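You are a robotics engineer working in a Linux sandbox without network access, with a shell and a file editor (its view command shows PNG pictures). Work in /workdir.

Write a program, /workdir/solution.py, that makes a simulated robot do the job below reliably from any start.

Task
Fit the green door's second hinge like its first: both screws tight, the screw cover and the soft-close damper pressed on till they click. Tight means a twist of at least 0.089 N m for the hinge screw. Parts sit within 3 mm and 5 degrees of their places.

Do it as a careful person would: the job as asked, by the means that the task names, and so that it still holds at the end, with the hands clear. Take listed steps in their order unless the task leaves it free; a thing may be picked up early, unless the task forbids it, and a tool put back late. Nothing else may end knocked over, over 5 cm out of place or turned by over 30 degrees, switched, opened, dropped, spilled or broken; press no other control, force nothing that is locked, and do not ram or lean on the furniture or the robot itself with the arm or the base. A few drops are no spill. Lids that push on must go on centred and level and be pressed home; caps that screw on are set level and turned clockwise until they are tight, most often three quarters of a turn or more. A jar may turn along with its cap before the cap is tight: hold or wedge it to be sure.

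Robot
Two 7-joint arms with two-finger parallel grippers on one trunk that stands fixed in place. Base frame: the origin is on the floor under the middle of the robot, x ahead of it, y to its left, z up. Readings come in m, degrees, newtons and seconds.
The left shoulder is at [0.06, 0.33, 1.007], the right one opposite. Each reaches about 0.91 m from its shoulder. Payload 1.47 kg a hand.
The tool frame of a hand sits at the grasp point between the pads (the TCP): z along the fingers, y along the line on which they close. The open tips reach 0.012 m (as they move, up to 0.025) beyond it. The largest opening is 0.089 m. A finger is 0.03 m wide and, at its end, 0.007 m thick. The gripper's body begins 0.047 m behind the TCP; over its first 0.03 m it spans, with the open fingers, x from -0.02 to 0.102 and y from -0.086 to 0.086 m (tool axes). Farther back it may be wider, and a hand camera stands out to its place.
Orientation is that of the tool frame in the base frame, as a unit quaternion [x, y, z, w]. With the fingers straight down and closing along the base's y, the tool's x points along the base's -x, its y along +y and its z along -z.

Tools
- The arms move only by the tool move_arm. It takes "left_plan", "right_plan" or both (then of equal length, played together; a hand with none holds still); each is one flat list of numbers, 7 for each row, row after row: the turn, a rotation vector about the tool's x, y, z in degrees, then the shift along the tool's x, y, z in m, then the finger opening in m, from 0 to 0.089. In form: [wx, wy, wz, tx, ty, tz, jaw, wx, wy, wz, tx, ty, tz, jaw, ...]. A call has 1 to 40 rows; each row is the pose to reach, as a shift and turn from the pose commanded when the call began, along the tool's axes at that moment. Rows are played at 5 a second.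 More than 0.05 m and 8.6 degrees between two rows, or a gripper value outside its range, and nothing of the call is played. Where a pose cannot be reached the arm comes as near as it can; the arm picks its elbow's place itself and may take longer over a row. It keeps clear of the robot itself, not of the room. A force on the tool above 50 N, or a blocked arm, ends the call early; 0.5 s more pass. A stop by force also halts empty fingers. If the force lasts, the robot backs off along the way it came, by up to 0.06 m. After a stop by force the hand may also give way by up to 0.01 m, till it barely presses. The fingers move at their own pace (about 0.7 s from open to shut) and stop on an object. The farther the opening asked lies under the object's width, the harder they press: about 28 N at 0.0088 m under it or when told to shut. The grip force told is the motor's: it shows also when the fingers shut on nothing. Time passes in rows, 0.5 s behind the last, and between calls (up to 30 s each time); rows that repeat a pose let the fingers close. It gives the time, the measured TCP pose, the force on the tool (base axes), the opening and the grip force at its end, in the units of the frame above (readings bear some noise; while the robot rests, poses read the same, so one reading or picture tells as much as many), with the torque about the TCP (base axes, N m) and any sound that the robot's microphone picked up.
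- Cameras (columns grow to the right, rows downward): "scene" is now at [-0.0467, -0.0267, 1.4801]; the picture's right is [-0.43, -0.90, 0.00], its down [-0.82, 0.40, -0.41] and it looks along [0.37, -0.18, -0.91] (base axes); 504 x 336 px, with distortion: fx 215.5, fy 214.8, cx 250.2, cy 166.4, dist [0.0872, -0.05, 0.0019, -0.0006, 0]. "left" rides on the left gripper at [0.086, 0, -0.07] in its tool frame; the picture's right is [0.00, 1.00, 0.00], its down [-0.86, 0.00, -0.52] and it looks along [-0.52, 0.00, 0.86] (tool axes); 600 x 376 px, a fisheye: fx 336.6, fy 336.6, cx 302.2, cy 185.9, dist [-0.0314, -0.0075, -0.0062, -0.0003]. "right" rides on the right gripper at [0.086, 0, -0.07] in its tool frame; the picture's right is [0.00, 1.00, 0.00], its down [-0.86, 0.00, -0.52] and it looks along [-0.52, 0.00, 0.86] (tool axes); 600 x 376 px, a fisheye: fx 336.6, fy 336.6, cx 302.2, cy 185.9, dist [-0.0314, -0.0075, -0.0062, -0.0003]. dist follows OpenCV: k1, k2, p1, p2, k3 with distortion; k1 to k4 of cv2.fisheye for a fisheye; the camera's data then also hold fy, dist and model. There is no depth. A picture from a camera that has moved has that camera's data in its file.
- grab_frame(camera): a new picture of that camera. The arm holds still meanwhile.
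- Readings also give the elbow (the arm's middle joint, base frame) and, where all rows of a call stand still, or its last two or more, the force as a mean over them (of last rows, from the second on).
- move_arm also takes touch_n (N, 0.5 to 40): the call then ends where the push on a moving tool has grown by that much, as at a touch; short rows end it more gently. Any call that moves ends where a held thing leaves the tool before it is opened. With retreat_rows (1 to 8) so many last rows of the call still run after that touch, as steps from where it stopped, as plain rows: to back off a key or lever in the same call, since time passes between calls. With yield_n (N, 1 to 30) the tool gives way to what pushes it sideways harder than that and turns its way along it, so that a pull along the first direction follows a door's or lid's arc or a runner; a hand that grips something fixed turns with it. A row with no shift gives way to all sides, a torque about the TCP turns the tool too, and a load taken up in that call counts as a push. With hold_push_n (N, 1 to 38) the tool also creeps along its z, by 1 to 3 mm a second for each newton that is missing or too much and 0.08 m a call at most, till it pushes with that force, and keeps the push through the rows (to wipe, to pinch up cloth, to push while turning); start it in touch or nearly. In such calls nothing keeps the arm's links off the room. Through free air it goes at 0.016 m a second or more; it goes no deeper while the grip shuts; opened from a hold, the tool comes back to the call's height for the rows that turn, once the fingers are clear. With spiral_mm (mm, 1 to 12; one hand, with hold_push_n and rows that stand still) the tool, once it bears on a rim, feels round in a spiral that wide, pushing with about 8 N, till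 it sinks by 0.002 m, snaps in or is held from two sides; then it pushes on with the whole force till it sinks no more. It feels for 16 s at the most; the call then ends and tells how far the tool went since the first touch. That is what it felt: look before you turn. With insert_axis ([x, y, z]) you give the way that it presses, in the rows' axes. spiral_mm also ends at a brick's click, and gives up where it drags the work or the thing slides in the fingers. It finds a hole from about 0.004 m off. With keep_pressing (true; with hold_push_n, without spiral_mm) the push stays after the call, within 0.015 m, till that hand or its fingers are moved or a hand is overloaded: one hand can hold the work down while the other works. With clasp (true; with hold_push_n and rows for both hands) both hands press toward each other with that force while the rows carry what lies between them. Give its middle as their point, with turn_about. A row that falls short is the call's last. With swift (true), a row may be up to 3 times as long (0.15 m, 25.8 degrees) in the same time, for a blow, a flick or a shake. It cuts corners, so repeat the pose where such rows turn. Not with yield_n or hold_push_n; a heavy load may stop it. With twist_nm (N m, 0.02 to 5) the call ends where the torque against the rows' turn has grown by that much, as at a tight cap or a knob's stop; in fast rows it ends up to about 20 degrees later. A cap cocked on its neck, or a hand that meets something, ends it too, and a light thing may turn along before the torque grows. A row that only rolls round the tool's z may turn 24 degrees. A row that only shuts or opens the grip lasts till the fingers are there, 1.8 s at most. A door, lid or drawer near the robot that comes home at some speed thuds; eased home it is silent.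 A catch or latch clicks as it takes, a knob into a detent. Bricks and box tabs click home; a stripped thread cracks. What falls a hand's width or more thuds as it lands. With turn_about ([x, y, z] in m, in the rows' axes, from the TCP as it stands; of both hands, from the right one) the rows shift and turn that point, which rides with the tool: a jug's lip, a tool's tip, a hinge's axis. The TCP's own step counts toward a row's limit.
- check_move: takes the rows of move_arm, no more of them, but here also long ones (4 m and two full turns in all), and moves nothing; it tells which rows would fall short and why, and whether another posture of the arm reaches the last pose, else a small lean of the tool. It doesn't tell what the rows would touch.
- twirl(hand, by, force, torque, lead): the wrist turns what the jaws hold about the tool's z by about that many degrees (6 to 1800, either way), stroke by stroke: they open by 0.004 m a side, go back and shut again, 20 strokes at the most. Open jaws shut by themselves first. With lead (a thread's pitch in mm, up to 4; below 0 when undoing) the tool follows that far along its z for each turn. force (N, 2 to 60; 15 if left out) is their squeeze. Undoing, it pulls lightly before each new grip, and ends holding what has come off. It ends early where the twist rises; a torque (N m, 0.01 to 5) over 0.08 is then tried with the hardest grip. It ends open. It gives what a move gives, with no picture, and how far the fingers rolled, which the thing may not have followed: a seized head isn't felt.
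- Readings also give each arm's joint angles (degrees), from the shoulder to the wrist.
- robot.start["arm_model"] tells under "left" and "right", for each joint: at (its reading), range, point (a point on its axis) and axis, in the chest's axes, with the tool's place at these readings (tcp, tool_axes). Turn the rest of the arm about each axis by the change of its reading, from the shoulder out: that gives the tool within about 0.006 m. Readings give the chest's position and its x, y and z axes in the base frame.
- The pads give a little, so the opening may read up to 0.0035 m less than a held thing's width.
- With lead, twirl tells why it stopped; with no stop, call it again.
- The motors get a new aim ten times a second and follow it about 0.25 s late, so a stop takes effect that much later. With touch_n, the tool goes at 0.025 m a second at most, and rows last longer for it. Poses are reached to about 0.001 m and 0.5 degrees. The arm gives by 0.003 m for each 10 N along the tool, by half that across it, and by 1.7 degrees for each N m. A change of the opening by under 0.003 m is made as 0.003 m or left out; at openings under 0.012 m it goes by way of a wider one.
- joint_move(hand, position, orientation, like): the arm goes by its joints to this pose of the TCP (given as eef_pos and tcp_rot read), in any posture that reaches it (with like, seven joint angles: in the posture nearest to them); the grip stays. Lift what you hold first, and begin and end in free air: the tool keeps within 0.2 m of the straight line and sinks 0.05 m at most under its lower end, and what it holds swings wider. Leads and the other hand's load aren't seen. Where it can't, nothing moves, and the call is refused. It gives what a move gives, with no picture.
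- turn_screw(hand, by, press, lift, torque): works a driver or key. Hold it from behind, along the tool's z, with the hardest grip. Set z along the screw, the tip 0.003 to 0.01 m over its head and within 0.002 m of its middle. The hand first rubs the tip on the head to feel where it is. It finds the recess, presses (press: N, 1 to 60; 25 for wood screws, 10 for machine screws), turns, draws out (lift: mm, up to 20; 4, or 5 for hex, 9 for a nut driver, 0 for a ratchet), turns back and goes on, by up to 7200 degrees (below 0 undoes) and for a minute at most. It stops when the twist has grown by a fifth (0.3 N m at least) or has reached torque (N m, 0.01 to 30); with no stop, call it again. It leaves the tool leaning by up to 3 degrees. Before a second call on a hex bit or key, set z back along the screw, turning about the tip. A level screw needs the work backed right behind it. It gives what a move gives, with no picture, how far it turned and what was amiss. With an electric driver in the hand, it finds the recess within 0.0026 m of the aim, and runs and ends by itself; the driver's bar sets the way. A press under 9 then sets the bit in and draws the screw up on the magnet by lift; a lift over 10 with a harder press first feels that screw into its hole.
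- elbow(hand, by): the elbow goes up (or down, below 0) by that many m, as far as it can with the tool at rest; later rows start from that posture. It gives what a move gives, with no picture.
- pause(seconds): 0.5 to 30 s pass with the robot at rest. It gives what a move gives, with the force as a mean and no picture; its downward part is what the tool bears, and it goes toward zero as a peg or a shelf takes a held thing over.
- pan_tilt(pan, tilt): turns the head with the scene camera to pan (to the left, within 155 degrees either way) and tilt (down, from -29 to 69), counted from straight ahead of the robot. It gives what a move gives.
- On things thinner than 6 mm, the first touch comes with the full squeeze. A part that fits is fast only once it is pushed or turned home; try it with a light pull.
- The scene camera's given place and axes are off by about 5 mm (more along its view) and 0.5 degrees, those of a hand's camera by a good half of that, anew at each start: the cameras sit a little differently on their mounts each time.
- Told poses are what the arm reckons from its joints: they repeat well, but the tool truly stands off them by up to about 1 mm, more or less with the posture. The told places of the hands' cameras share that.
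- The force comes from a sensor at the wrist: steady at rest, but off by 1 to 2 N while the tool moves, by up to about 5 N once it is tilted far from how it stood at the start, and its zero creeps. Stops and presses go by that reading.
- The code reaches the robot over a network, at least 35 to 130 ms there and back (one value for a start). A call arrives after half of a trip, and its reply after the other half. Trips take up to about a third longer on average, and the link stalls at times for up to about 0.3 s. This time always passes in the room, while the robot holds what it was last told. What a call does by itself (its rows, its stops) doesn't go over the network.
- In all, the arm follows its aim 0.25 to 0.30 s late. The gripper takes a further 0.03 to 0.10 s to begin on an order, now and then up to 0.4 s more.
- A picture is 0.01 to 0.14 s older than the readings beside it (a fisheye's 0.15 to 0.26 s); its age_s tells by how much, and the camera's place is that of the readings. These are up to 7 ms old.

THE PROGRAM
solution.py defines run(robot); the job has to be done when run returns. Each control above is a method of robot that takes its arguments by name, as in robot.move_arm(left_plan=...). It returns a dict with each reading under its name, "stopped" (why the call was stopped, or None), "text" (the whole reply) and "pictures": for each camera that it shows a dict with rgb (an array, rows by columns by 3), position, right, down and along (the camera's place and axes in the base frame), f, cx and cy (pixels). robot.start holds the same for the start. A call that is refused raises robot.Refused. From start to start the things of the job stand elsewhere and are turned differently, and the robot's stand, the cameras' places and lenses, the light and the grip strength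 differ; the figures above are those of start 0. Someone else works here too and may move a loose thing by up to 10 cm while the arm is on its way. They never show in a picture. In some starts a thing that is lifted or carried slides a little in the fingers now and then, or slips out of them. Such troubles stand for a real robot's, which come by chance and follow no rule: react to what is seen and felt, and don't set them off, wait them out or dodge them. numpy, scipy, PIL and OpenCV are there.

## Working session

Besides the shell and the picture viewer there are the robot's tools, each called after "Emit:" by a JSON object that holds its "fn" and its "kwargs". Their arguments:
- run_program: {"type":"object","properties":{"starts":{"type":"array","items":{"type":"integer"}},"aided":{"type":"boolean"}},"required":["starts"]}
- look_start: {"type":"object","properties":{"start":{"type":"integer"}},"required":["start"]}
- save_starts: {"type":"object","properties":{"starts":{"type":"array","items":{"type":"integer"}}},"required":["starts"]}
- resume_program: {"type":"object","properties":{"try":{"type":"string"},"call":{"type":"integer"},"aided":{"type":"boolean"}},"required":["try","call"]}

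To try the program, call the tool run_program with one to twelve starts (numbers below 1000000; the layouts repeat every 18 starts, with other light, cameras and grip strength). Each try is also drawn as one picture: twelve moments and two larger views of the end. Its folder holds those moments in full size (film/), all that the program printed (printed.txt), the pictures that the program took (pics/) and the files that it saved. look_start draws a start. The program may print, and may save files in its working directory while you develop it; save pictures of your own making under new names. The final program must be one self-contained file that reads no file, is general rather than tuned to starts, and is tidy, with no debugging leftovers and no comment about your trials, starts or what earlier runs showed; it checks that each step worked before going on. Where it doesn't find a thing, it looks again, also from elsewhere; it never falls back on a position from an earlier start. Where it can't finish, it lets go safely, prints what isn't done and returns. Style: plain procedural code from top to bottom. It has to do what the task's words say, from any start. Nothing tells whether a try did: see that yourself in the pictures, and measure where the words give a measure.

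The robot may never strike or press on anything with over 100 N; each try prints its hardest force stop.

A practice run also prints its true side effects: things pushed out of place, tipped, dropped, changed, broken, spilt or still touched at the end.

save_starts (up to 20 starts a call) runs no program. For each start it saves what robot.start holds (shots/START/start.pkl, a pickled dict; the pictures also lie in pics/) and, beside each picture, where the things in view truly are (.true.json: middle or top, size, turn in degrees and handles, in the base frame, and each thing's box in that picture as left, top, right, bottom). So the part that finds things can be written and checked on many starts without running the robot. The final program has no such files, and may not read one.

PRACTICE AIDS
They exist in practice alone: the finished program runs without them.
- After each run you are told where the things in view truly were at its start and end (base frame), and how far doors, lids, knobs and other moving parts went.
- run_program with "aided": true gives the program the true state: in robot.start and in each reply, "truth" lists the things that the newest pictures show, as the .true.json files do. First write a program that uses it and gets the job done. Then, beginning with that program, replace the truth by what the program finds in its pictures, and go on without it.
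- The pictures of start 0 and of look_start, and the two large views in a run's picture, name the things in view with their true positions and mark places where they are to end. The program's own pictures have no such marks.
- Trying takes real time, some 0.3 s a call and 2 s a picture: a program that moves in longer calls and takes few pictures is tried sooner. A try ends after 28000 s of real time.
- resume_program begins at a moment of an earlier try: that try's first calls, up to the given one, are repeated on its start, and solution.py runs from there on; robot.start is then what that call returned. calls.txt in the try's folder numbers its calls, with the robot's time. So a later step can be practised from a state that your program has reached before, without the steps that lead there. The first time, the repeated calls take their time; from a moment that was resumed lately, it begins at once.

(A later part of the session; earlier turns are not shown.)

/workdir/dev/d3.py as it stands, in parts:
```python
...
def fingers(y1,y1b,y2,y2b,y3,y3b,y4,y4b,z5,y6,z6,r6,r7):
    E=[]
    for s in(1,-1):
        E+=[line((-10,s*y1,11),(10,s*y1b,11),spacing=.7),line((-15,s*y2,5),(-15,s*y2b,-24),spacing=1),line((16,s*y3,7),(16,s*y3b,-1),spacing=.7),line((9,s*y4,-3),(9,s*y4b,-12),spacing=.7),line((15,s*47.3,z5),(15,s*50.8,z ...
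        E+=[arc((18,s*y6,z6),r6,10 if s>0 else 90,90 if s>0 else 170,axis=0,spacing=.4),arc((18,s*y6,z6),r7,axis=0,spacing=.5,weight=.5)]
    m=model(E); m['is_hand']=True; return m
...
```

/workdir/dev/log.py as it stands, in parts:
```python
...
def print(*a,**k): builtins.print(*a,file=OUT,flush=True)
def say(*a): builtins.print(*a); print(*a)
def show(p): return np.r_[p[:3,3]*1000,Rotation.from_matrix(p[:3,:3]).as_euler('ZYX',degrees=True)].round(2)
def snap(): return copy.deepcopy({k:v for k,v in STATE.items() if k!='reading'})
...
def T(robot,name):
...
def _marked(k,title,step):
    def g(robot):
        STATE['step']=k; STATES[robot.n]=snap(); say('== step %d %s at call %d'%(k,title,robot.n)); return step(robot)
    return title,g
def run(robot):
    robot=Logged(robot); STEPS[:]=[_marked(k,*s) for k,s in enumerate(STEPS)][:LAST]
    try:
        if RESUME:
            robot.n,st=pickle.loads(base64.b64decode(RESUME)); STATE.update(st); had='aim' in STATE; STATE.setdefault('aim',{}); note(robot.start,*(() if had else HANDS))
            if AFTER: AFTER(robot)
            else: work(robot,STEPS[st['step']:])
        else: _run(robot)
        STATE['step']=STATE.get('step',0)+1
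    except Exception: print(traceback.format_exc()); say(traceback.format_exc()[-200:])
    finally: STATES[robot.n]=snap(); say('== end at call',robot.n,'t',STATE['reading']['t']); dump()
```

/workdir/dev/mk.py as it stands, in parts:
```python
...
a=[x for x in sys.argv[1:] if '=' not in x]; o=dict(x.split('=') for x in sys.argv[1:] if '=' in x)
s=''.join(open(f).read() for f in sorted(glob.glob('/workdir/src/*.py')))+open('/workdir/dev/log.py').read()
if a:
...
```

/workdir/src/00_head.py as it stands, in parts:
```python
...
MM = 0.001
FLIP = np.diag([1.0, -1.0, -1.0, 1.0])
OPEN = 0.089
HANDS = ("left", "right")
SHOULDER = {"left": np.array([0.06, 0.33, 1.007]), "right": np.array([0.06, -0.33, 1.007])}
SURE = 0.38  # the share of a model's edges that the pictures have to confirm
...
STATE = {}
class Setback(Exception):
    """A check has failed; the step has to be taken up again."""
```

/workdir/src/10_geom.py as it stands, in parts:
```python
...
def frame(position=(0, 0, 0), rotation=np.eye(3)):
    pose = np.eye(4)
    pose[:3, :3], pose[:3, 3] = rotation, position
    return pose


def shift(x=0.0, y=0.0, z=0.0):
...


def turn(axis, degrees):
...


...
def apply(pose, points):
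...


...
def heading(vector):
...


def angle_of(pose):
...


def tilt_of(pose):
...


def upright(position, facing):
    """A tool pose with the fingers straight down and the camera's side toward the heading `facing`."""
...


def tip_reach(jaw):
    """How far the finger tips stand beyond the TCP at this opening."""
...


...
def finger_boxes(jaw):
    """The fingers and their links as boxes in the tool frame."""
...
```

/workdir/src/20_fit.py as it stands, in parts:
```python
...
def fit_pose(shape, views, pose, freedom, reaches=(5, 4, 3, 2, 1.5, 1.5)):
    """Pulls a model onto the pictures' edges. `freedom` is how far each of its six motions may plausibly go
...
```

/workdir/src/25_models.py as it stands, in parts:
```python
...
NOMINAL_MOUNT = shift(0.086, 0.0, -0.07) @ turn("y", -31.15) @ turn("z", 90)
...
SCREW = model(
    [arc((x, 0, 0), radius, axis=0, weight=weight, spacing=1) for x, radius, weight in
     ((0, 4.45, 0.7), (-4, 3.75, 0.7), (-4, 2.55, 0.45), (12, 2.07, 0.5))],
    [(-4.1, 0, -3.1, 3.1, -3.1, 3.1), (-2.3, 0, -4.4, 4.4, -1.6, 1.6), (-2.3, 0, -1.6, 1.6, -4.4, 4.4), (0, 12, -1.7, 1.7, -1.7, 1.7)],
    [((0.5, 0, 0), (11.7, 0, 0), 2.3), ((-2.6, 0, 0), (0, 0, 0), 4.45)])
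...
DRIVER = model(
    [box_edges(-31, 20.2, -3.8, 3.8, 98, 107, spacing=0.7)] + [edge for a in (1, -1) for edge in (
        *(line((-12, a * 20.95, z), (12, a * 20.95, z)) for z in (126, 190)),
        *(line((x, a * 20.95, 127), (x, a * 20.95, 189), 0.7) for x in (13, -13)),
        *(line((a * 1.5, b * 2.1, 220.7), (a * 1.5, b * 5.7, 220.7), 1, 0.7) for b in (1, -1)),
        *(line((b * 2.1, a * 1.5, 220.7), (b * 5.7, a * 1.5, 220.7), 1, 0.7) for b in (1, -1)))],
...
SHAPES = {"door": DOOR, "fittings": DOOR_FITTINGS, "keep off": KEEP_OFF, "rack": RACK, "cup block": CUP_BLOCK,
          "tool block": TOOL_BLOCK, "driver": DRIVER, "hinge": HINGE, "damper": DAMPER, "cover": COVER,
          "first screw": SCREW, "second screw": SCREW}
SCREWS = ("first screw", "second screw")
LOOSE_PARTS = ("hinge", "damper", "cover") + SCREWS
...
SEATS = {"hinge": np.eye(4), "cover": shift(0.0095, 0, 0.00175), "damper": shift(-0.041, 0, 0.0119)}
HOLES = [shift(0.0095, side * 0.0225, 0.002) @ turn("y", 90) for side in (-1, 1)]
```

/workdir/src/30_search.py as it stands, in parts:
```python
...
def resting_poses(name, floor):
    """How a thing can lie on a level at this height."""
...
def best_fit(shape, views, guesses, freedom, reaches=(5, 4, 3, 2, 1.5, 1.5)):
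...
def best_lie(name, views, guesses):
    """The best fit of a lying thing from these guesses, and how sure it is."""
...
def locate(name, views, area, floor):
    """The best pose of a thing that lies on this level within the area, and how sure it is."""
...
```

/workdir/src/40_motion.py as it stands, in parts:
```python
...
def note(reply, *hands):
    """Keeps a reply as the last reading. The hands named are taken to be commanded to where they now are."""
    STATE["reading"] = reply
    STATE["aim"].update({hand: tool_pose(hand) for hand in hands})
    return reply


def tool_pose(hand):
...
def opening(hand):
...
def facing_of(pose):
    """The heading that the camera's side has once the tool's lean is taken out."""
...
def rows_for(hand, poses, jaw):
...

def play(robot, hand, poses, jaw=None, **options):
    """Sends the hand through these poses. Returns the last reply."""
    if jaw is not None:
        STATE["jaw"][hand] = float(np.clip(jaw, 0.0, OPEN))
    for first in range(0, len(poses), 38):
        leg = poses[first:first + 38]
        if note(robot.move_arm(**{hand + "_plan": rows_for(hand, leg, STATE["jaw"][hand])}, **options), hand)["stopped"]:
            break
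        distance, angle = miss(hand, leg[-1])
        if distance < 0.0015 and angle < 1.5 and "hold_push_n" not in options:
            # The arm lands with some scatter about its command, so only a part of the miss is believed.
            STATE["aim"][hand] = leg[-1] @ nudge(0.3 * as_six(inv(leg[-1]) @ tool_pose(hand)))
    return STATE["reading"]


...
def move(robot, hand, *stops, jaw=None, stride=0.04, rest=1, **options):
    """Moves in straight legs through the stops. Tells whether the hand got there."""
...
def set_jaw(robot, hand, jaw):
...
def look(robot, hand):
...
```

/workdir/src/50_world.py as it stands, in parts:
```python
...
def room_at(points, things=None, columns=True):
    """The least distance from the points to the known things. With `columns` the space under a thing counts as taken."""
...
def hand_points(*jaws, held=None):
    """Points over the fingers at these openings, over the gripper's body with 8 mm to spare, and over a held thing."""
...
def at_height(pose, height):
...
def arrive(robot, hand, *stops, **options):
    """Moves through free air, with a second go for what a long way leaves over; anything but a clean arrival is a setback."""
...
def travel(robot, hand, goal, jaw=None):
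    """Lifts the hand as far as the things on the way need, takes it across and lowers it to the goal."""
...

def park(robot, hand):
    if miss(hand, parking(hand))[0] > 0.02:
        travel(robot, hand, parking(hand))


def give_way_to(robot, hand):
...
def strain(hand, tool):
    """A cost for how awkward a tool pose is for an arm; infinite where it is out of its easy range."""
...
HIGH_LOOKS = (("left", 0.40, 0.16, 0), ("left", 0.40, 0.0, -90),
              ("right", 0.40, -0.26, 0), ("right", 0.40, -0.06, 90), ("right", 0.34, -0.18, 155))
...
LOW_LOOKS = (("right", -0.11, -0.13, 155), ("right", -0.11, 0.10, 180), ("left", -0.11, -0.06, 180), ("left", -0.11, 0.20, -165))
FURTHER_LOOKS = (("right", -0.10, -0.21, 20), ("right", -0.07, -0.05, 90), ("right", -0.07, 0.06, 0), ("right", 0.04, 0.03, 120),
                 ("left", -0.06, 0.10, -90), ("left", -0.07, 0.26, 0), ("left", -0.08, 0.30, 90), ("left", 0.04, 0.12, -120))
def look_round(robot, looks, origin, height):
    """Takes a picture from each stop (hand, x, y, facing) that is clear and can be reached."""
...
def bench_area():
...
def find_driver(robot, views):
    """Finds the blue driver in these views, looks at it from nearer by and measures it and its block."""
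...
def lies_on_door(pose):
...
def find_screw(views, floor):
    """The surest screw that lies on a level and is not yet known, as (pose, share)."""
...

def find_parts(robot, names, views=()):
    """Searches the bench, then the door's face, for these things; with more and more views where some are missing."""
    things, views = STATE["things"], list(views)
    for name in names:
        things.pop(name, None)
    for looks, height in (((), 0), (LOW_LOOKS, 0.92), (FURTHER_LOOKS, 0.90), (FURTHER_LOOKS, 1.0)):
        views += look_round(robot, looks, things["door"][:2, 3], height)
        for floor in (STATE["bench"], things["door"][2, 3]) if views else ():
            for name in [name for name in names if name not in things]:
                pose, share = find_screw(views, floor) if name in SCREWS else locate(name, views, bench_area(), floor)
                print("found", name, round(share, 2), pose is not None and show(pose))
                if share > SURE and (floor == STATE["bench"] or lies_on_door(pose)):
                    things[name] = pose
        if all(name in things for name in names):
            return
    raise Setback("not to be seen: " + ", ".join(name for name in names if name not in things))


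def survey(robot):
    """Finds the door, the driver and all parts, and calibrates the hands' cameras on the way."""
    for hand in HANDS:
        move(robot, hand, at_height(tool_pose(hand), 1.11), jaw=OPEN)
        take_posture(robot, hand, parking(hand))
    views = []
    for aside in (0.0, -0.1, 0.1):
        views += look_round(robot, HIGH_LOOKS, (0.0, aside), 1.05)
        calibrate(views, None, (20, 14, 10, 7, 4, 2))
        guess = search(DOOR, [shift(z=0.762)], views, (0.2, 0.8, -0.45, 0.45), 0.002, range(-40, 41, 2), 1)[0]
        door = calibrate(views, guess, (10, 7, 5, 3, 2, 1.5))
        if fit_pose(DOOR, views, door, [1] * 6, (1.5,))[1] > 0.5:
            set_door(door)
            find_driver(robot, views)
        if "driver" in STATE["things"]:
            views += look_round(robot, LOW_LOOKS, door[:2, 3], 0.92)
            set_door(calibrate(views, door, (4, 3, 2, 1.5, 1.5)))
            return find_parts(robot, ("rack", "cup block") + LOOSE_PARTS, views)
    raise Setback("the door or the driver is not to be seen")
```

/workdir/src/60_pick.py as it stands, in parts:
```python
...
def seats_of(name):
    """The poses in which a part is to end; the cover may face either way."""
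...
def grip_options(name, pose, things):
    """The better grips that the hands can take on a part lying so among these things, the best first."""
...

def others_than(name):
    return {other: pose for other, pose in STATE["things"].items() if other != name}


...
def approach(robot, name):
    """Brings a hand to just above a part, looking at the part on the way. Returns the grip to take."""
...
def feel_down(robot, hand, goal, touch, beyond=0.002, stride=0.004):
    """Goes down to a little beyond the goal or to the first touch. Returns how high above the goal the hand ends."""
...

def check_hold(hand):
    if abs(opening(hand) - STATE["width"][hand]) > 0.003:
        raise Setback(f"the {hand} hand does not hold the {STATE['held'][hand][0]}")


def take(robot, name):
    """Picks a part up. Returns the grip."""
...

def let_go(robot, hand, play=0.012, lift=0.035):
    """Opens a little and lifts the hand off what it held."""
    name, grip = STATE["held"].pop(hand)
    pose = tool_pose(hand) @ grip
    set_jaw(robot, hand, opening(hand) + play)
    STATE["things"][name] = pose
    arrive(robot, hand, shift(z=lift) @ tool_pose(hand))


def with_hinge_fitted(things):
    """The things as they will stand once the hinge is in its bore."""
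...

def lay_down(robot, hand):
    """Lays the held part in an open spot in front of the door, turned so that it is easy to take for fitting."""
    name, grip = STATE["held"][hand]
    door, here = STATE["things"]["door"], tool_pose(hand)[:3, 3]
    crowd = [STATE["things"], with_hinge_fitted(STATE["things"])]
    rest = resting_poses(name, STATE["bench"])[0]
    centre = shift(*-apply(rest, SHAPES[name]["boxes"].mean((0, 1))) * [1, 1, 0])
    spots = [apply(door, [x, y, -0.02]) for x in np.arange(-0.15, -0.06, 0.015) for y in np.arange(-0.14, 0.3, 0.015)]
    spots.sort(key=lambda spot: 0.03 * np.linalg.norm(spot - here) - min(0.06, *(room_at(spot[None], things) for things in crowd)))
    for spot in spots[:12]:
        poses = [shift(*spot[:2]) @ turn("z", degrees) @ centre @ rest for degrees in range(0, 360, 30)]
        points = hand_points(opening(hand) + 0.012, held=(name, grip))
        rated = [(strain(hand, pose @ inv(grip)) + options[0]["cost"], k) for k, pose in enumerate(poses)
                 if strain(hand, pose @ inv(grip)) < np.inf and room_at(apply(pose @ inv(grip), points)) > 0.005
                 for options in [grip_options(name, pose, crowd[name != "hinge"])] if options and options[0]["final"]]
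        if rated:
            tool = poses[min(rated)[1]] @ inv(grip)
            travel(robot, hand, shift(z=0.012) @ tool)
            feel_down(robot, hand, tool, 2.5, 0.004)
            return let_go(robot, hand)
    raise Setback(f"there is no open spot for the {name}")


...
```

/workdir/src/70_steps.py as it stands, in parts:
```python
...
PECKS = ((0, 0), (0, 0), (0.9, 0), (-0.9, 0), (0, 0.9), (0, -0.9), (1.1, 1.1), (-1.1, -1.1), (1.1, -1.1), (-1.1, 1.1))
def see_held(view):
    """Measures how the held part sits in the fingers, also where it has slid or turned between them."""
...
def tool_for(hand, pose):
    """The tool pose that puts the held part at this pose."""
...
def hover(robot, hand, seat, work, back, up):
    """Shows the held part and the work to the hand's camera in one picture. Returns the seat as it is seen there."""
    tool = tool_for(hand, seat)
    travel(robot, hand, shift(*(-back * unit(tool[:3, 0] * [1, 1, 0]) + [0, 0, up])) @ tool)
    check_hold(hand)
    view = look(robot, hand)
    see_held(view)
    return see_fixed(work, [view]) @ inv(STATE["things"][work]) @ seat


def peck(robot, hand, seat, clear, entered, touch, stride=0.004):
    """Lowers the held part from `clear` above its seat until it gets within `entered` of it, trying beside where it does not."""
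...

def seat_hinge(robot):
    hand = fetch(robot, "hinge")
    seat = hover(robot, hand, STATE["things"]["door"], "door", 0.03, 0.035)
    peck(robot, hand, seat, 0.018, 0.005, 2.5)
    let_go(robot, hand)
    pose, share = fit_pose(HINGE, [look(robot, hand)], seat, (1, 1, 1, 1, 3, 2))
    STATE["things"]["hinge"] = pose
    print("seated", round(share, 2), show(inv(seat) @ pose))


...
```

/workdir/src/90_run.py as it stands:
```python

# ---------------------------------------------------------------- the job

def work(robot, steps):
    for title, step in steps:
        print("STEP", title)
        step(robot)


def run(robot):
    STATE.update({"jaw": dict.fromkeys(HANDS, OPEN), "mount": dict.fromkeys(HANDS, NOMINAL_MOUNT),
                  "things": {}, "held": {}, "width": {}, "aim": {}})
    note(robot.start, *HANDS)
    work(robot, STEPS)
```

```bash
cd /workdir
python3 - <<'E'
def sub(p,*pairs):
    s=open(p).read()
    for a,b in pairs:
        assert s.count(a)==1,(p,a,s.count(a)); s=s.replace(a,b)
    open(p,'w').write(s)
def cut(p,a,b,new):
    s=open(p).read(); i=s.index(a); j=s.index(b,i) if b else len(s); open(p,'w').write(s[:i]+new+s[j:])

sub('src/40_motion.py',
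('''    STATE["reading"] = reply
''','''    STATE["reading"] = reply
    STATE["heard"] += str(reply.get("heard") or "")
'''),
('''def play(robot, hand''','''def check_hold(hand):
    if hand in STATE["held"] and (abs(opening(hand) - STATE["width"][hand]) > 0.003 or "left the tool" in str(STATE["reading"]["stopped"])):
        raise Setback(f"the {STATE['held'][hand][0]} has slipped in the {hand} hand")


def play(robot, hand'''),
('''        if note(robot.move_arm(**{hand + "_plan": rows_for(hand, leg, STATE["jaw"][hand])}, **options), hand)["stopped"]:
            break
''','''        reply = note(robot.move_arm(**{hand + "_plan": rows_for(hand, leg, STATE["jaw"][hand])}, **options), hand)
        check_hold(hand)
        if reply["stopped"]:
            break
'''))
sub('src/50_world.py',
('''def park(robot, hand):
''','''def park(robot, hand):
    if tilt_of(tool_pose(hand)) > 45:
        arrive(robot, hand, tool_pose(hand) @ shift(z=-0.17))
'''))
cut('src/50_world.py','def find_parts(','def survey(','''def likely_poses(name):
    """Where a part may be without lying flat: as it was last known, or loosely in its place."""
    door = STATE["things"]["door"]
    poses = [STATE["things"][name]] if name in STATE["things"] else []
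    if name in SCREWS:
        return poses + [shift(z=0.009) @ door @ hole for hole, other in zip(HOLES, SCREWS) if other not in STATE["fitted"]]
    if name in SEATS and (name == "hinge" or "hinge" in STATE["fitted"]):
        return poses + [shift(z=lift) @ door @ SEATS[name] for lift in (0.0, 0.003, 0.008)]
    return poses


def find_parts(robot, names, views=()):
    """Searches the bench, then the door's face, for these things; with more and more views where some are missing."""
    things, views, hints = STATE["things"], list(views), {name: likely_poses(name) for name in names}
    for name in names:
        things.pop(name, None)
    for looks, height in (((), 0), (LOW_LOOKS, 0.92), (FURTHER_LOOKS, 0.90), (FURTHER_LOOKS, 1.0)):
        views += look_round(robot, looks, things["door"][:2, 3], height)
        for floor in (STATE["bench"], things["door"][2, 3], None) if views else ():
            for name in [name for name in names if name not in things]:
                if floor is None:
                    pose, share = best_lie(name, views, hints[name])
                else:
                    pose, share = find_screw(views, floor) if name in SCREWS else locate(name, views, bench_area(), floor)
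                print("found", name, floor, round(share, 2), pose is not None and show(pose))
                if share > SURE and (floor in (STATE["bench"], None) or lies_on_door(pose)):
                    things[name] = pose
        if all(name in things for name in names):
            return
    raise Setback("not to be seen: " + ", ".join(name for name in names if name not in things))


''')
cut('src/60_pick.py','def check_hold(','def let_go(','''def grasp(robot, hand, name, grip, width):
    """Shuts the fingers on a part; where they do not meet its width they open again."""
    jaw = STATE["jaw"][hand]
    if abs(set_jaw(robot, hand, 0.0) - width) > 0.0025:
        set_jaw(robot, hand, jaw)
        raise Setback(f"the fingers did not get the {name}")
    STATE["things"].pop(name, None)
    STATE["held"][hand], STATE["width"][hand] = (name, grip), width


def take(robot, name):
    """Picks a part up. Returns the grip."""
    choice = approach(robot, name)
    hand, tool = choice["hand"], choice["tool"]
    arrive(robot, hand, shift(z=0.02) @ tool, jaw=choice["jaw"])
    if feel_down(robot, hand, tool, 2.5, 0.003 if name in SCREWS else 0.0) > 0.002:
        raise Setback(f"the fingers met something on their way to the {name}")
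    grasp(robot, hand, name, inv(choice["grip"]), choice["width"])
    arrive(robot, hand, shift(z=0.012) @ tool_pose(hand))
    return choice


''')
cut('src/60_pick.py','def lay_down(',None,'''def open_spots(hand):
    """Spots on the bench in front of the door, the most open first."""
    door, here = STATE["things"]["door"], tool_pose(hand)[:3, 3]
    crowd = [STATE["things"], with_hinge_fitted(STATE["things"])]
    spots = [apply(door, [x, y, -0.02]) for x in np.arange(-0.15, -0.06, 0.015) for y in np.arange(-0.14, 0.3, 0.015)]
    return sorted(spots, key=lambda spot: 0.03 * np.linalg.norm(spot - here) - min(0.06, *(room_at(spot[None], things) for things in crowd)))


def lay_down(robot, hand):
    """Lays the held part in an open spot, turned so that it is easy to take for fitting."""
    name, grip = STATE["held"][hand]
    later = STATE["things"] if name == "hinge" else with_hinge_fitted(STATE["things"])
    rest = resting_poses(name, STATE["bench"])[0]
    centre = shift(*-apply(rest, SHAPES[name]["boxes"].mean((0, 1))) * [1, 1, 0])
    points = hand_points(opening(hand) + 0.012, held=(name, grip))
    for spot in open_spots(hand)[:24]:
        poses = [shift(*spot[:2]) @ turn("z", degrees) @ centre @ rest for degrees in range(0, 360, 30)]
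        rated = [(strain(hand, pose @ inv(grip)) + options[0]["cost"], k) for k, pose in enumerate(poses)
                 if strain(hand, pose @ inv(grip)) < np.inf and room_at(apply(pose @ inv(grip), points)) > 0.005
                 for options in [grip_options(name, pose, later)] if options and options[0]["final"]]
        if rated:
            tool = poses[min(rated)[1]] @ inv(grip)
            break
    else:
        spot = open_spots(hand)[0]
        tool = upright((*spot[:2], STATE["bench"] + tip_reach(opening(hand)) + 0.004), heading(spot - SHOULDER[hand]))
    travel(robot, hand, shift(z=0.025) @ tool)
    feel_down(robot, hand, tool, 2.5, 0.004)
    let_go(robot, hand)


def loose_parts():
    return [name for name in LOOSE_PARTS if name not in STATE["fitted"]]


def make_room(robot, name):
    """Where no grip on a part is free, moves the loose part away that is in the way."""
    things = STATE["things"]
    if not grip_options(name, things[name], others_than(name)):
        for other in [other for other in loose_parts() if other != name]:
            if grip_options(name, things[name], others_than(name, other)) and grip_options(other, things[other], others_than(other)):
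                return lay_down(robot, take(robot, other)["hand"])


def fetch(robot, name):
    """Picks a part up with a grip from which it can be fitted, laying it elsewhere first if need be. Returns the hand."""
    for _ in range(3):
        make_room(robot, name)
        choice = take(robot, name)
        if choice["final"]:
            return choice["hand"]
        lay_down(robot, choice["hand"])
    raise Setback(f"the {name} cannot be taken the right way")

''')
sub('src/60_pick.py',('''def others_than(name):
    return {other: pose for other, pose in STATE["things"].items() if other != name}''','''def others_than(*names):
    return {other: pose for other, pose in STATE["things"].items() if other not in names}'''))

sub('src/70_steps.py',('''[0, 0, up])) @ tool)
    check_hold(hand)
''','''[0, 0, up])) @ tool)
'''))
cut('src/70_steps.py','def seat_hinge(',None,'''def check_seat(robot, hand, name, seat):
    """Looks whether the part that the hand has just let go of sits in its place."""
    pose, share = fit_pose(SHAPES[name], [look(robot, hand)], seat, (1, 1, 1, 1, 2, 2))
    STATE["things"][name], error = pose, inv(seat) @ pose
    print("seated", name, round(share, 2), show(error))
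    if share < SURE or np.linalg.norm(error[:3, 3]) > 0.0025 or angle_of(error) > 3.5:
        raise Setback(f"the {name} does not sit in its place")


def seat_hinge(robot):
    hand = fetch(robot, "hinge")
    seat = hover(robot, hand, STATE["things"]["door"], "door", 0.03, 0.035)
    peck(robot, hand, seat, 0.018, 0.005, 2.5)
    let_go(robot, hand)
    check_seat(robot, hand, "hinge", seat)
    STATE["fitted"].add("hinge")


# ---------------------------------------------------------------- starting the screws by hand

HANDOVER = upright((0.34, 0.03, 0.87), -100)
HEAD_GRIP = shift(z=tip_reach(0.009) - 0.0015) @ turn("y", -90)


def stood_up(screw, facing):
    """A screw at the same place with its point straight down, turned as a hand with this facing holds it."""
    return upright(screw[:3, 3], facing) @ turn("y", -90)


def take_by_head(robot, name, screw, facing, screens):
    """The right hand takes a screw that stands head up, as deep as there is room for the fingers."""
    screw = stood_up(screw, facing)
    travel(robot, "right", shift(z=0.02) @ screw @ inv(HEAD_GRIP), 0.0125)
    view = {**look(robot, "right"), "screens": screens}
    guesses = [screw @ shift(0, y * MM, z * MM) for y in (0, -1.5, 1.5) for z in (0, -1.5, 1.5)]
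    seen, share = best_fit(SCREW, [view], guesses, (0.5, 1.5, 1.5, 0.01, 1, 1), (3, 2, 1.5, 1))
    print("offered", round(share, 2), show(inv(screw) @ seen))
    if share < SURE:
        raise Setback(f"the head of the {name} is not to be seen")
    goal = stood_up(seen, facing) @ inv(HEAD_GRIP)
    arrive(robot, "right", shift(z=0.007) @ goal, rest=2)
    move(robot, "right", goal, stride=0.001, touch_n=1.5)
    if STATE["reading"]["stopped"]:
        goal = at_height(goal, tool_pose("right")[2, 3] + 0.0008)
        arrive(robot, "right", shift(z=0.003) @ goal, goal, stride=0.002, rest=2)
    grasp(robot, "right", name, HEAD_GRIP, 0.009)


def hand_over(robot):
    """The left hand turns its screw head up, and the right hand takes it over."""
    travel(robot, "left", HANDOVER @ turn("y", 77.5))
    see_held(look(robot, "left"))
    name, grip = STATE["held"]["left"]
    screw = tool_pose("left") @ grip
    level = Rotation.align_vectors([[0, 0, -1.0]], [screw[:3, 0]])[0].as_matrix()
    arrive(robot, "left", tool_for("left", frame(screw[:3, 3], level @ screw[:3, :3])))
    take_by_head(robot, name, tool_pose("left") @ grip, facing_of(HANDOVER), [(finger_boxes(opening("left")), tool_pose("left"))])
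    del STATE["held"]["left"]
    set_jaw(robot, "left", 0.02)
    arrive(robot, "right", shift(z=0.02) @ tool_pose("right"))
    park(robot, "left")


def is_fast(robot):
    """Takes the started screw by its head again and pulls lightly."""
    set_jaw(robot, "right", 0.0)
    before, start = STATE["reading"]["right_force"][2], STATE["aim"]["right"]
    pull = before - play(robot, "right", [shift(z=0.0018) @ start] * 3)["right_force"][2]
    print("pull", pull)
    play(robot, "right", [start] * 2)
    return pull > 1.8


def start_screw(robot, k):
    """Stands a screw in its hole and gives it the first turns with the fingers."""
    things, name = STATE["things"], SCREWS[k]
    hole = things["hinge"] @ HOLES[k]
    if things[name][2, 0] < -0.8:
        give_way_to(robot, "right")
        take_by_head(robot, name, things[name], 100, [])
        arrive(robot, "right", shift(z=0.012) @ tool_pose("right"))
    else:
        fetch(robot, name)
        hand_over(robot)
    for _ in range(3):
        seat = hover(robot, "right", stood_up(shift(z=0.012) @ hole, 100), "hinge", 0.0, 0.01)
        point = apply(STATE["held"]["right"][1], [0.012, 0, 0])
        STATE["held"]["right"] = (name, shift(*point) @ turn("y", -90) @ shift(x=-0.012))
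        # The flange beside the hole is touched first, to know what depth counts as in the hole.
        flange = shift(*things["hinge"][:3, 1] * (0.006, -0.006)[k]) @ tool_for("right", seat)
        arrive(robot, "right", shift(z=0.004) @ flange)
        level = feel_down(robot, "right", flange, 1.5, 0.003, 0.001)
        print("flange", level)
        arrive(robot, "right", shift(z=level + 0.003) @ flange)
        peck(robot, "right", shift(z=level - 0.003) @ seat, 0.0055, 0.0017, 1.5, 0.001)
        play(robot, "right", [STATE["aim"]["right"]] * 10, hold_push_n=3)
        note(robot.twirl(hand="right", by=540, lead=1.8, force=15), "right")
        if is_fast(robot):
            STATE["held"]["right"] = (name, shift(z=point[2] - 0.012) @ turn("y", -90))
            STATE["fitted"].add(name)
            return let_go(robot, "right")
    raise Setback(f"the {name} does not take")


# ---------------------------------------------------------------- the driver

TIGHT = 0.089


def take_driver(robot):
    things, grip = STATE["things"], shift(z=0.18) @ FLIP
    give_way_to(robot, "right")
    travel(robot, "right", things["driver"] @ shift(z=0.09) @ grip, 0.07)
    view, turns = look(robot, "right"), (0, 12, -12)
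    pose, share = best_fit(DRIVER, [view], [things["driver"] @ turn("z", a) for a in turns], (1, 1, 0.3, 0.6, 0.6, 3))
    print("driver", share, show(pose))
    if share < SURE:
        del things["driver"]
        raise Setback("the driver is not where it was")
    arrive(robot, "right", shift(z=0.075) @ pose @ grip)
    if feel_down(robot, "right", pose @ grip, 4, 0.0) > 0.003:
        raise Setback("the fingers met something on their way to the driver")
    grasp(robot, "right", "driver", grip, 0.042)
    arrive(robot, "right", STATE["aim"]["right"] @ shift(z=-0.08), stride=0.01)


def twist_held(robot, idle):
    """With the bit in the recess, turns the wrist on a little. Returns the twist that the screw withstands."""
    start = STATE["aim"]["right"]
    for degrees in (3, 6, 9, 12, 15):
        twist = play(robot, "right", [start @ turn("z", degrees)] * 4, hold_push_n=3)["right_wrist_torque"][2] - idle
        if twist > TIGHT + 0.03:
            break
    play(robot, "right", [start] * 2)
    return twist


def tighten(robot, k):
    """Drives a started screw home with the electric driver and measures its twist."""
    things, name = STATE["things"], SCREWS[k]
    if "right" not in STATE["held"]:
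        take_driver(robot)
    for x, y in PECKS[:6]:
        head = shift(*things[name][:3, 3] + [2 * x * MM, 2 * y * MM, 0.004]) @ turn("z", 0)
        travel(robot, "right", tool_for("right", shift(z=0.025) @ head))
        see_held(look(robot, "right"))
        arrive(robot, "right", tool_for("right", shift(z=0.005) @ head), rest=2)
        idle = STATE["reading"]["right_wrist_torque"][2]
        note(robot.turn_screw(hand="right", by=3600, press=20, lift=4), "right")
        check_hold("right")
        tip = (tool_pose("right") @ STATE["held"]["right"][1])[2, 3]
        things[name] = at_height(things[name], min(things[name][2, 3], tip))
        print("tip", tip - things["door"][2, 3], STATE["reading"]["stopped"], T(robot, "hinge screw"))
        tight = tip < things["door"][2, 3] + 0.0045 and twist_held(robot, idle) > TIGHT
        arrive(robot, "right", shift(z=0.025) @ STATE["aim"]["right"], stride=0.01)
        if tight:
            return
    raise Setback(f"the {name} does not get tight")


def put_driver_back(robot):
    if "right" in STATE["held"]:
        seat = hover(robot, "right", STATE["things"]["tool block"] @ shift(z=-0.064), "tool block", 0.015, 0.08)
        peck(robot, "right", seat, 0.07, 0.004, 4)
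        let_go(robot, "right", 0.028, 0.09)


# ---------------------------------------------------------------- the cover and the damper

def press_on(robot, name):
    """Sets the cover or the damper on the hinge and presses, harder and harder, until it clicks."""
    hand = fetch(robot, name)
    place = min(seats_of(name), key=lambda seat: strain(hand, tool_for(hand, seat)))
    for x, y in PECKS[:6]:
        seat = hover(robot, hand, place, "hinge", 0.02, 0.03)
        goal, STATE["heard"] = shift(x * MM, y * MM) @ tool_for(hand, seat), ""
        arrive(robot, hand, shift(z=0.016) @ goal, rest=2)
        left = feel_down(robot, hand, goal, 2.5, stride=0.002)
        print("first touch", left)
        for force in (8, 15, 22, 30):
            play(robot, hand, [STATE["aim"][hand]] * 8, hold_push_n=force)
            if "snap" in STATE["heard"] or "click" in STATE["heard"]:
                STATE["fitted"].add(name)
                let_go(robot, hand)
                return check_seat(robot, hand, name, seat)
        arrive(robot, hand, shift(z=0.02) @ goal, stride=0.005)
    raise Setback(f"the {name} does not click")

''')
open('src/90_run.py','w').write('''
# ---------------------------------------------------------------- the job

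STEPS = [("find the things", survey),
         ("clear the hinge's place", clear_hinge_place),
         ("seat the hinge", seat_hinge),
         ("start the first screw", lambda robot: start_screw(robot, 0)),
         ("start the second screw", lambda robot: start_screw(robot, 1)),
         ("tighten the first screw", lambda robot: tighten(robot, 0)),
         ("tighten the second screw", lambda robot: tighten(robot, 1)),
         ("put the driver back", put_driver_back),
         ("press the cover on", lambda robot: "cover" in STATE["fitted"] or press_on(robot, "cover")),
         ("press the damper on", lambda robot: "damper" in STATE["fitted"] or press_on(robot, "damper"))]


def free_hands(robot):
    """Lays down what the hands still hold and takes them out of the way."""
    for hand in ("right", "left"):
        if hand in STATE["held"] and opening(hand) < 0.0015:
            del STATE["held"][hand]
        if hand in STATE["held"]:
            STATE["width"][hand] = opening(hand)
        else:
            park(robot, hand)
    for hand, (name, _) in list(STATE["held"].items()):
        if name == "driver":
            put_driver_back(robot)
        else:
            lay_down(robot, hand)
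        park(robot, hand)


def recover(robot):
    """After a setback: empties the hands and finds out anew where the loose things are."""
    note(robot.pause(seconds=1.0), *HANDS)
    free_hands(robot)
    if "tool block" in STATE["things"]:
        if "driver" not in STATE["things"]:
            find_driver(robot, look_round(robot, HIGH_LOOKS, (0.0, 0.0), 1.05))
        find_parts(robot, loose_parts())


def work(robot, steps):
    """Does the steps in their order, each with several goes. Returns the titles of those that are not done."""
    for index, (title, step) in enumerate(steps):
        for go in range(5):
            try:
                if go:
                    recover(robot)
                step(robot)
                break
            except (Setback, robot.Refused) as trouble:
                say(f"{title}: {trouble}")
        else:
            return [title for title, _ in steps[index:]]
    return []


def run(robot):
    STATE.update({"jaw": dict.fromkeys(HANDS, OPEN), "mount": dict.fromkeys(HANDS, NOMINAL_MOUNT), "aim": {}, "heard": "",
                  "things": {}, "held": {}, "width": {}, "fitted": set()})
    note(robot.start, *HANDS)
    undone = work(robot, STEPS)
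    undone += work(robot, [("take the hands away", free_hands)])
    say("Not done: " + "; ".join(undone) if undone else "Done: the hinge is fitted.")
''')
sub('dev/log.py',("STATE.update(st);","STATE.update({'heard':'','fitted':set()}); STATE.update(st);"),
("STATE['step']=k; STATES[robot.n]=snap(); say('== step %d %s at call %d'%(k,title,robot.n))","STATE['step']=k; STATES[robot.n]=snap(); print('== step %d %s at call %d'%(k,title,robot.n))"))
E
python3 dev/mk.py
```

```text
(no output)
```

Emit:
{"fn": "run_program", "kwargs": {"starts": [0,1,2], "aided": true}}

```text
start 0: the program ran to its end; ended at 1423 s after 633 calls; force stops 1, the hardest at 50 N; side effects: none; picture: runs/036_start0/film.png
truly, at the start (base frame, m): loose cup hinge middle [0.297, -0.238, 0.752], turned -15.0 degrees; hinge screw middle [0.351, -0.068, 0.743], turned -113.0 degrees; hinge screw middle [0.357, -0.134, 0.743], turned -34.0 degrees; hinge screw cover middle [0.274, -0.059, 0.745], turned 12.0 degrees; soft-close damper middle [0.282, 0.062, 0.751], turned 137.0 degrees; electric cross screwdriver middle [0.469, -0.235, 0.899], turned -91.0 degrees; way bar (green end pushed in: it drives in; red: o middle [0.464, -0.235, 0.848], slid to 0.005 (shut -0.005, open 0.005); electric cross screwdriver shaft middle [0.47, -0.235, 0.795], turned to 0.0 degrees (shut 0.0, open 360.0); tool block middle [0.47, -0.235, 0.775], turned -91.0 degrees; hinge leaflet middle [0.709, -0.015, 0.873], turned -90.0 degrees; handover label middle [0.433, 0.335, 0.8], turned -90.0 degrees; label feeder middle [0.473, 0.335, 0.77], turned -90.0 degrees
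truly, at the end (base frame, m): loose cup hinge middle [0.388, -0.055, 0.767], turned -88.0 degrees; hinge screw middle [0.424, -0.033, 0.76], turned 55.0 degrees; hinge screw middle [0.424, -0.078, 0.76], turned 165.0 degrees; hinge screw cover middle [0.277, -0.013, 0.745], turned 30.0 degrees; soft-close damper middle [0.282, 0.062, 0.751], turned 137.0 degrees; handover box right front ear middle [0.277, 0.508, 0.741], turned to -0.0 degrees (shut 90.0, open 0.0); handover box front wall middle [0.276, 0.61, 0.741], turned to 0.0 degrees (shut 90.0, open 0.0); handover box right outer wall middle [0.357, 0.497, 0.741], turned to -0.0 degrees (shut 90.0, open 0.0); handover box right wall top middle [0.357, 0.464, 0.741], turned to -0.0 degrees (shut 90.0, open 0.0); handover box right inner wall middle [0.357, 0.432, 0.741], turned to -0.0 degrees (shut 90.0, open 0.0); handover box middle [0.357, 0.61, 0.741], turned -90.0 degrees; handover label middle [0.433, 0.335, 0.8], turned -90.0 degrees; handover box right back ear middle [0.437, 0.508, 0.741], turned to 0.0 degrees (shut 90.0, open 0.0); handover box left front ear middle [0.277, 0.712, 0.741], turned to -0.0 degrees (shut 90.0, open 0.0); electric cross screwdriver middle [0.47, -0.234, 0.899], turned -91.0 degrees; handover box back wall middle [0.438, 0.61, 0.741], turned to -0.0 degrees (shut 90.0, open 0.0)
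truly, parts that move: way bar (green end pushed in: it drives in; red: o slides from -5 (shut) to 5 (open) mm: 5 at the start, 5 to 5 on the way, 5 at the end; electric cross screwdriver shaft turns from 0 (shut) to 360 (open) degrees: 0 at the start, -2922.4 to 0 on the way, -2920.3 at the end; handover box right front ear turns from 90 (shut) to 0 (open) degrees: -0 at the start, -0 to -0 on the way, -0 at the end; handover box front wall turns from 90 (shut) to 0 (open) degrees: 0 at the start, 0 to 0 on the way, 0 at the end; handover box right outer wall turns from 90 (shut) to 0 (open) degrees: -0 at the start, -0 to -0 on the way, -0 at the end; handover box right wall top turns from 90 (shut) to 0 (open) degrees: -0 at the start, -0 to -0 on the way, -0 at the end; handover box right inner wall turns from 90 (shut) to 0 (open) degrees: -0 at the start, -0 to -0 on the way, -0 at the end; handover box right back ear turns from 90 (shut) to 0 (open) degrees: 0 at the start, 0 to 0 on the way, 0 at the end
press the cover on: the cover does not click
press the cover on: the cover does not click
press the cover on: the cover does not click
press the cover on: the cover does not click
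press the cover on: the cover does not click
Not done: press the cover on; press the damper on
== end at call 633 t 1422.6

start 1: the program ran to its end; ended at 886 s after 333 calls; force stops 1, the hardest at 50 N; side effects: none; picture: runs/036_start1/film.png
truly, at the start (base frame, m): loose cup hinge middle [0.447, -0.25, 0.761], turned 17.0 degrees; hinge screw middle [0.306, -0.186, 0.743], turned -160.0 degrees; hinge screw middle [0.363, -0.047, 0.743], turned 157.0 degrees; hinge screw cover middle [0.326, 0.012, 0.745], turned -110.0 degrees; soft-close damper middle [0.38, -0.102, 0.751], turned 79.0 degrees; electric cross screwdriver middle [0.545, -0.268, 0.899], turned -100.0 degrees; handover label middle [0.483, 0.285, 0.8], turned -90.0 degrees; way bar (green end pushed in: it drives in; red: o middle [0.54, -0.268, 0.848], slid to 0.005 (shut -0.005, open 0.005); label feeder middle [0.523, 0.285, 0.77], turned -90.0 degrees; electric cross screwdriver shaft middle [0.545, -0.269, 0.795], turned to 0.0 degrees (shut 0.0, open 360.0); tool block middle [0.546, -0.269, 0.775], turned -100.0 degrees; hinge leaflet middle [0.759, -0.065, 0.873], turned -90.0 degrees; handover box right inner wall middle [0.407, 0.382, 0.741], turned to -0.0 degrees (shut 90.0, open 0.0); handover box right wall top middle [0.407, 0.414, 0.741], turned to -0.0 degrees (shut 90.0, open 0.0); handover box right outer wall middle [0.407, 0.447, 0.741], turned to -0.0 degrees (shut 90.0, open 0.0)
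truly, at the end (base frame, m): loose cup hinge middle [0.438, -0.105, 0.767], turned -89.0 degrees; hinge screw middle [0.474, -0.083, 0.76], turned 175.0 degrees; hinge screw middle [0.474, -0.127, 0.76], turned -23.0 degrees; hinge screw cover middle [0.474, -0.105, 0.769], turned -90.0 degrees; soft-close damper middle [0.43, -0.106, 0.785], turned -90.0 degrees; handover box front wall middle [0.326, 0.56, 0.741], turned to 0.0 degrees (shut 90.0, open 0.0); handover box right front ear middle [0.327, 0.458, 0.741], turned to -0.0 degrees (shut 90.0, open 0.0); handover box middle [0.407, 0.56, 0.741], turned -90.0 degrees; handover box left front ear middle [0.327, 0.662, 0.741], turned to -0.0 degrees (shut 90.0, open 0.0); handover box right outer wall middle [0.407, 0.447, 0.741], turned to -0.0 degrees (shut 90.0, open 0.0); handover box right wall top middle [0.407, 0.414, 0.741], turned to -0.0 degrees (shut 90.0, open 0.0); handover box right inner wall middle [0.407, 0.382, 0.741], turned to -0.0 degrees (shut 90.0, open 0.0); handover box left outer wall middle [0.407, 0.673, 0.741], turned to -0.0 degrees (shut 90.0, open 0.0); electric cross screwdriver middle [0.546, -0.271, 0.899], turned -100.0 degrees; handover box back wall middle [0.488, 0.56, 0.741], turned to -0.0 degrees (shut 90.0, open 0.0); handover box left wall top middle [0.407, 0.706, 0.741], turned to -0.0 degrees (shut 90.0, open 0.0)
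truly, parts that move: way bar (green end pushed in: it drives in; red: o slides from -5 (shut) to 5 (open) mm: 5 at the start, 5 to 5 on the way, 5 at the end; electric cross screwdriver shaft turns from 0 (shut) to 360 (open) degrees: 0 at the start, -2801.9 to 0 on the way, -2799.7 at the end; handover box right inner wall turns from 90 (shut) to 0 (open) degrees: -0 at the start, -0 to -0 on the way, -0 at the end; handover box right wall top turns from 90 (shut) to 0 (open) degrees: -0 at the start, -0 to -0 on the way, -0 at the end; handover box right outer wall turns from 90 (shut) to 0 (open) degrees: -0 at the start, -0 to -0 on the way, -0 at the end; handover box front wall turns from 90 (shut) to 0 (open) degrees: 0 at the start, 0 to 0 on the way, 0 at the end; handover box right front ear turns from 90 (shut) to 0 (open) degrees: -0 at the start, -0 to -0 on the way, -0 at the end; handover box left front ear turns from 90 (shut) to 0 (open) degrees: -0 at the start, -0 to -0 on the way, -0 at the end
seat the hinge: the hinge does not sit right in the fingers
start the first screw: the head of the first screw is not to be seen
start the first screw: the head of the first screw is not to be seen
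Done: the hinge is fitted.
== end at call 333 t 885.9

start 2: the program ran to its end; ended at 664 s after 237 calls; force stops 0; side effects: none; picture: runs/036_start2/film.png
truly, at the start (base frame, m): loose cup hinge middle [0.263, -0.186, 0.752], turned -2.0 degrees; hinge screw middle [0.334, 0.18, 0.744], turned 178.0 degrees; hinge screw middle [0.347, -0.109, 0.743], turned -160.0 degrees; hinge screw cover middle [0.349, -0.03, 0.745], turned 92.0 degrees; soft-close damper middle [0.27, 0.022, 0.751], turned -144.0 degrees; electric cross screwdriver middle [0.552, -0.181, 0.899], turned -91.0 degrees; way bar (green end pushed in: it drives in; red: o middle [0.547, -0.181, 0.848], slid to 0.005 (shut -0.005, open 0.005); electric cross screwdriver shaft middle [0.552, -0.181, 0.795], turned to 0.0 degrees (shut 0.0, open 360.0); tool block middle [0.553, -0.181, 0.775], turned -91.0 degrees; handover label middle [0.433, 0.385, 0.8], turned -90.0 degrees; label feeder middle [0.474, 0.385, 0.77], turned -90.0 degrees; hinge leaflet middle [0.709, 0.035, 0.873], turned -90.0 degrees
truly, at the end (base frame, m): loose cup hinge middle [0.387, -0.005, 0.766], turned -90.0 degrees; hinge screw middle [0.28, 0.155, 0.748], turned -114.0 degrees; hinge screw cover middle [0.326, 0.079, 0.745], turned 180.0 degrees; soft-close damper middle [0.27, 0.022, 0.751], turned -144.0 degrees; handover box right front ear middle [0.278, 0.558, 0.741], turned to -0.0 degrees (shut 90.0, open 0.0); handover box right wall top middle [0.357, 0.514, 0.741], turned to -0.0 degrees (shut 90.0, open 0.0); handover box right outer wall middle [0.357, 0.547, 0.741], turned to -0.0 degrees (shut 90.0, open 0.0); handover label middle [0.433, 0.385, 0.8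], turned -90.0 degrees; handover box right inner wall middle [0.357, 0.482, 0.741], turned to -0.0 degrees (shut 90.0, open 0.0); handover box front wall middle [0.276, 0.66, 0.741], turned to 0.0 degrees (shut 90.0, open 0.0); handover box middle [0.357, 0.66, 0.741], turned -90.0 degrees; handover box right back ear middle [0.437, 0.557, 0.741], turned to 0.0 degrees (shut 90.0, open 0.0); label feeder middle [0.474, 0.385, 0.77], turned -90.0 degrees; handover box back wall middle [0.438, 0.66, 0.741], turned to -0.0 degrees (shut 90.0, open 0.0); handover box left front ear middle [0.278, 0.762, 0.741], turned to -0.0 degrees (shut 90.0, open 0.0)
truly, parts that move: way bar (green end pushed in: it drives in; red: o slides from -5 (shut) to 5 (open) mm: 5 at the start, 5 to 5 on the way, 5 at the end; electric cross screwdriver shaft turns from 0 (shut) to 360 (open) degrees: 0 at the start, 0 to 0 on the way, 0 at the end; handover box right front ear turns from 90 (shut) to 0 (open) degrees: -0 at the start, -0 to -0 on the way, -0 at the end; handover box right wall top turns from 90 (shut) to 0 (open) degrees: -0 at the start, -0 to -0 on the way, -0 at the end; handover box right outer wall turns from 90 (shut) to 0 (open) degrees: -0 at the start, -0 to -0 on the way, -0 at the end; handover box right inner wall turns from 90 (shut) to 0 (open) degrees: -0 at the start, -0 to -0 on the way, -0 at the end; handover box front wall turns from 90 (shut) to 0 (open) degrees: 0 at the start, 0 to 0 on the way, 0 at the end; handover box right back ear turns from 90 (shut) to 0 (open) degrees: 0 at the start, 0 to 0 on the way, 0 at the end
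start the second screw: the hinge is not where it was
start the second screw: the hinge is not where it was
start the second screw: the hinge is not where it was
start the second screw: the hinge is not where it was
start the second screw: the left hand did not get there: out of reach
Not done: start the second screw; tighten the first screw; tighten the second screw; put the driver back; press the cover on; press the damper on
== end at call 237 t 664.1
```

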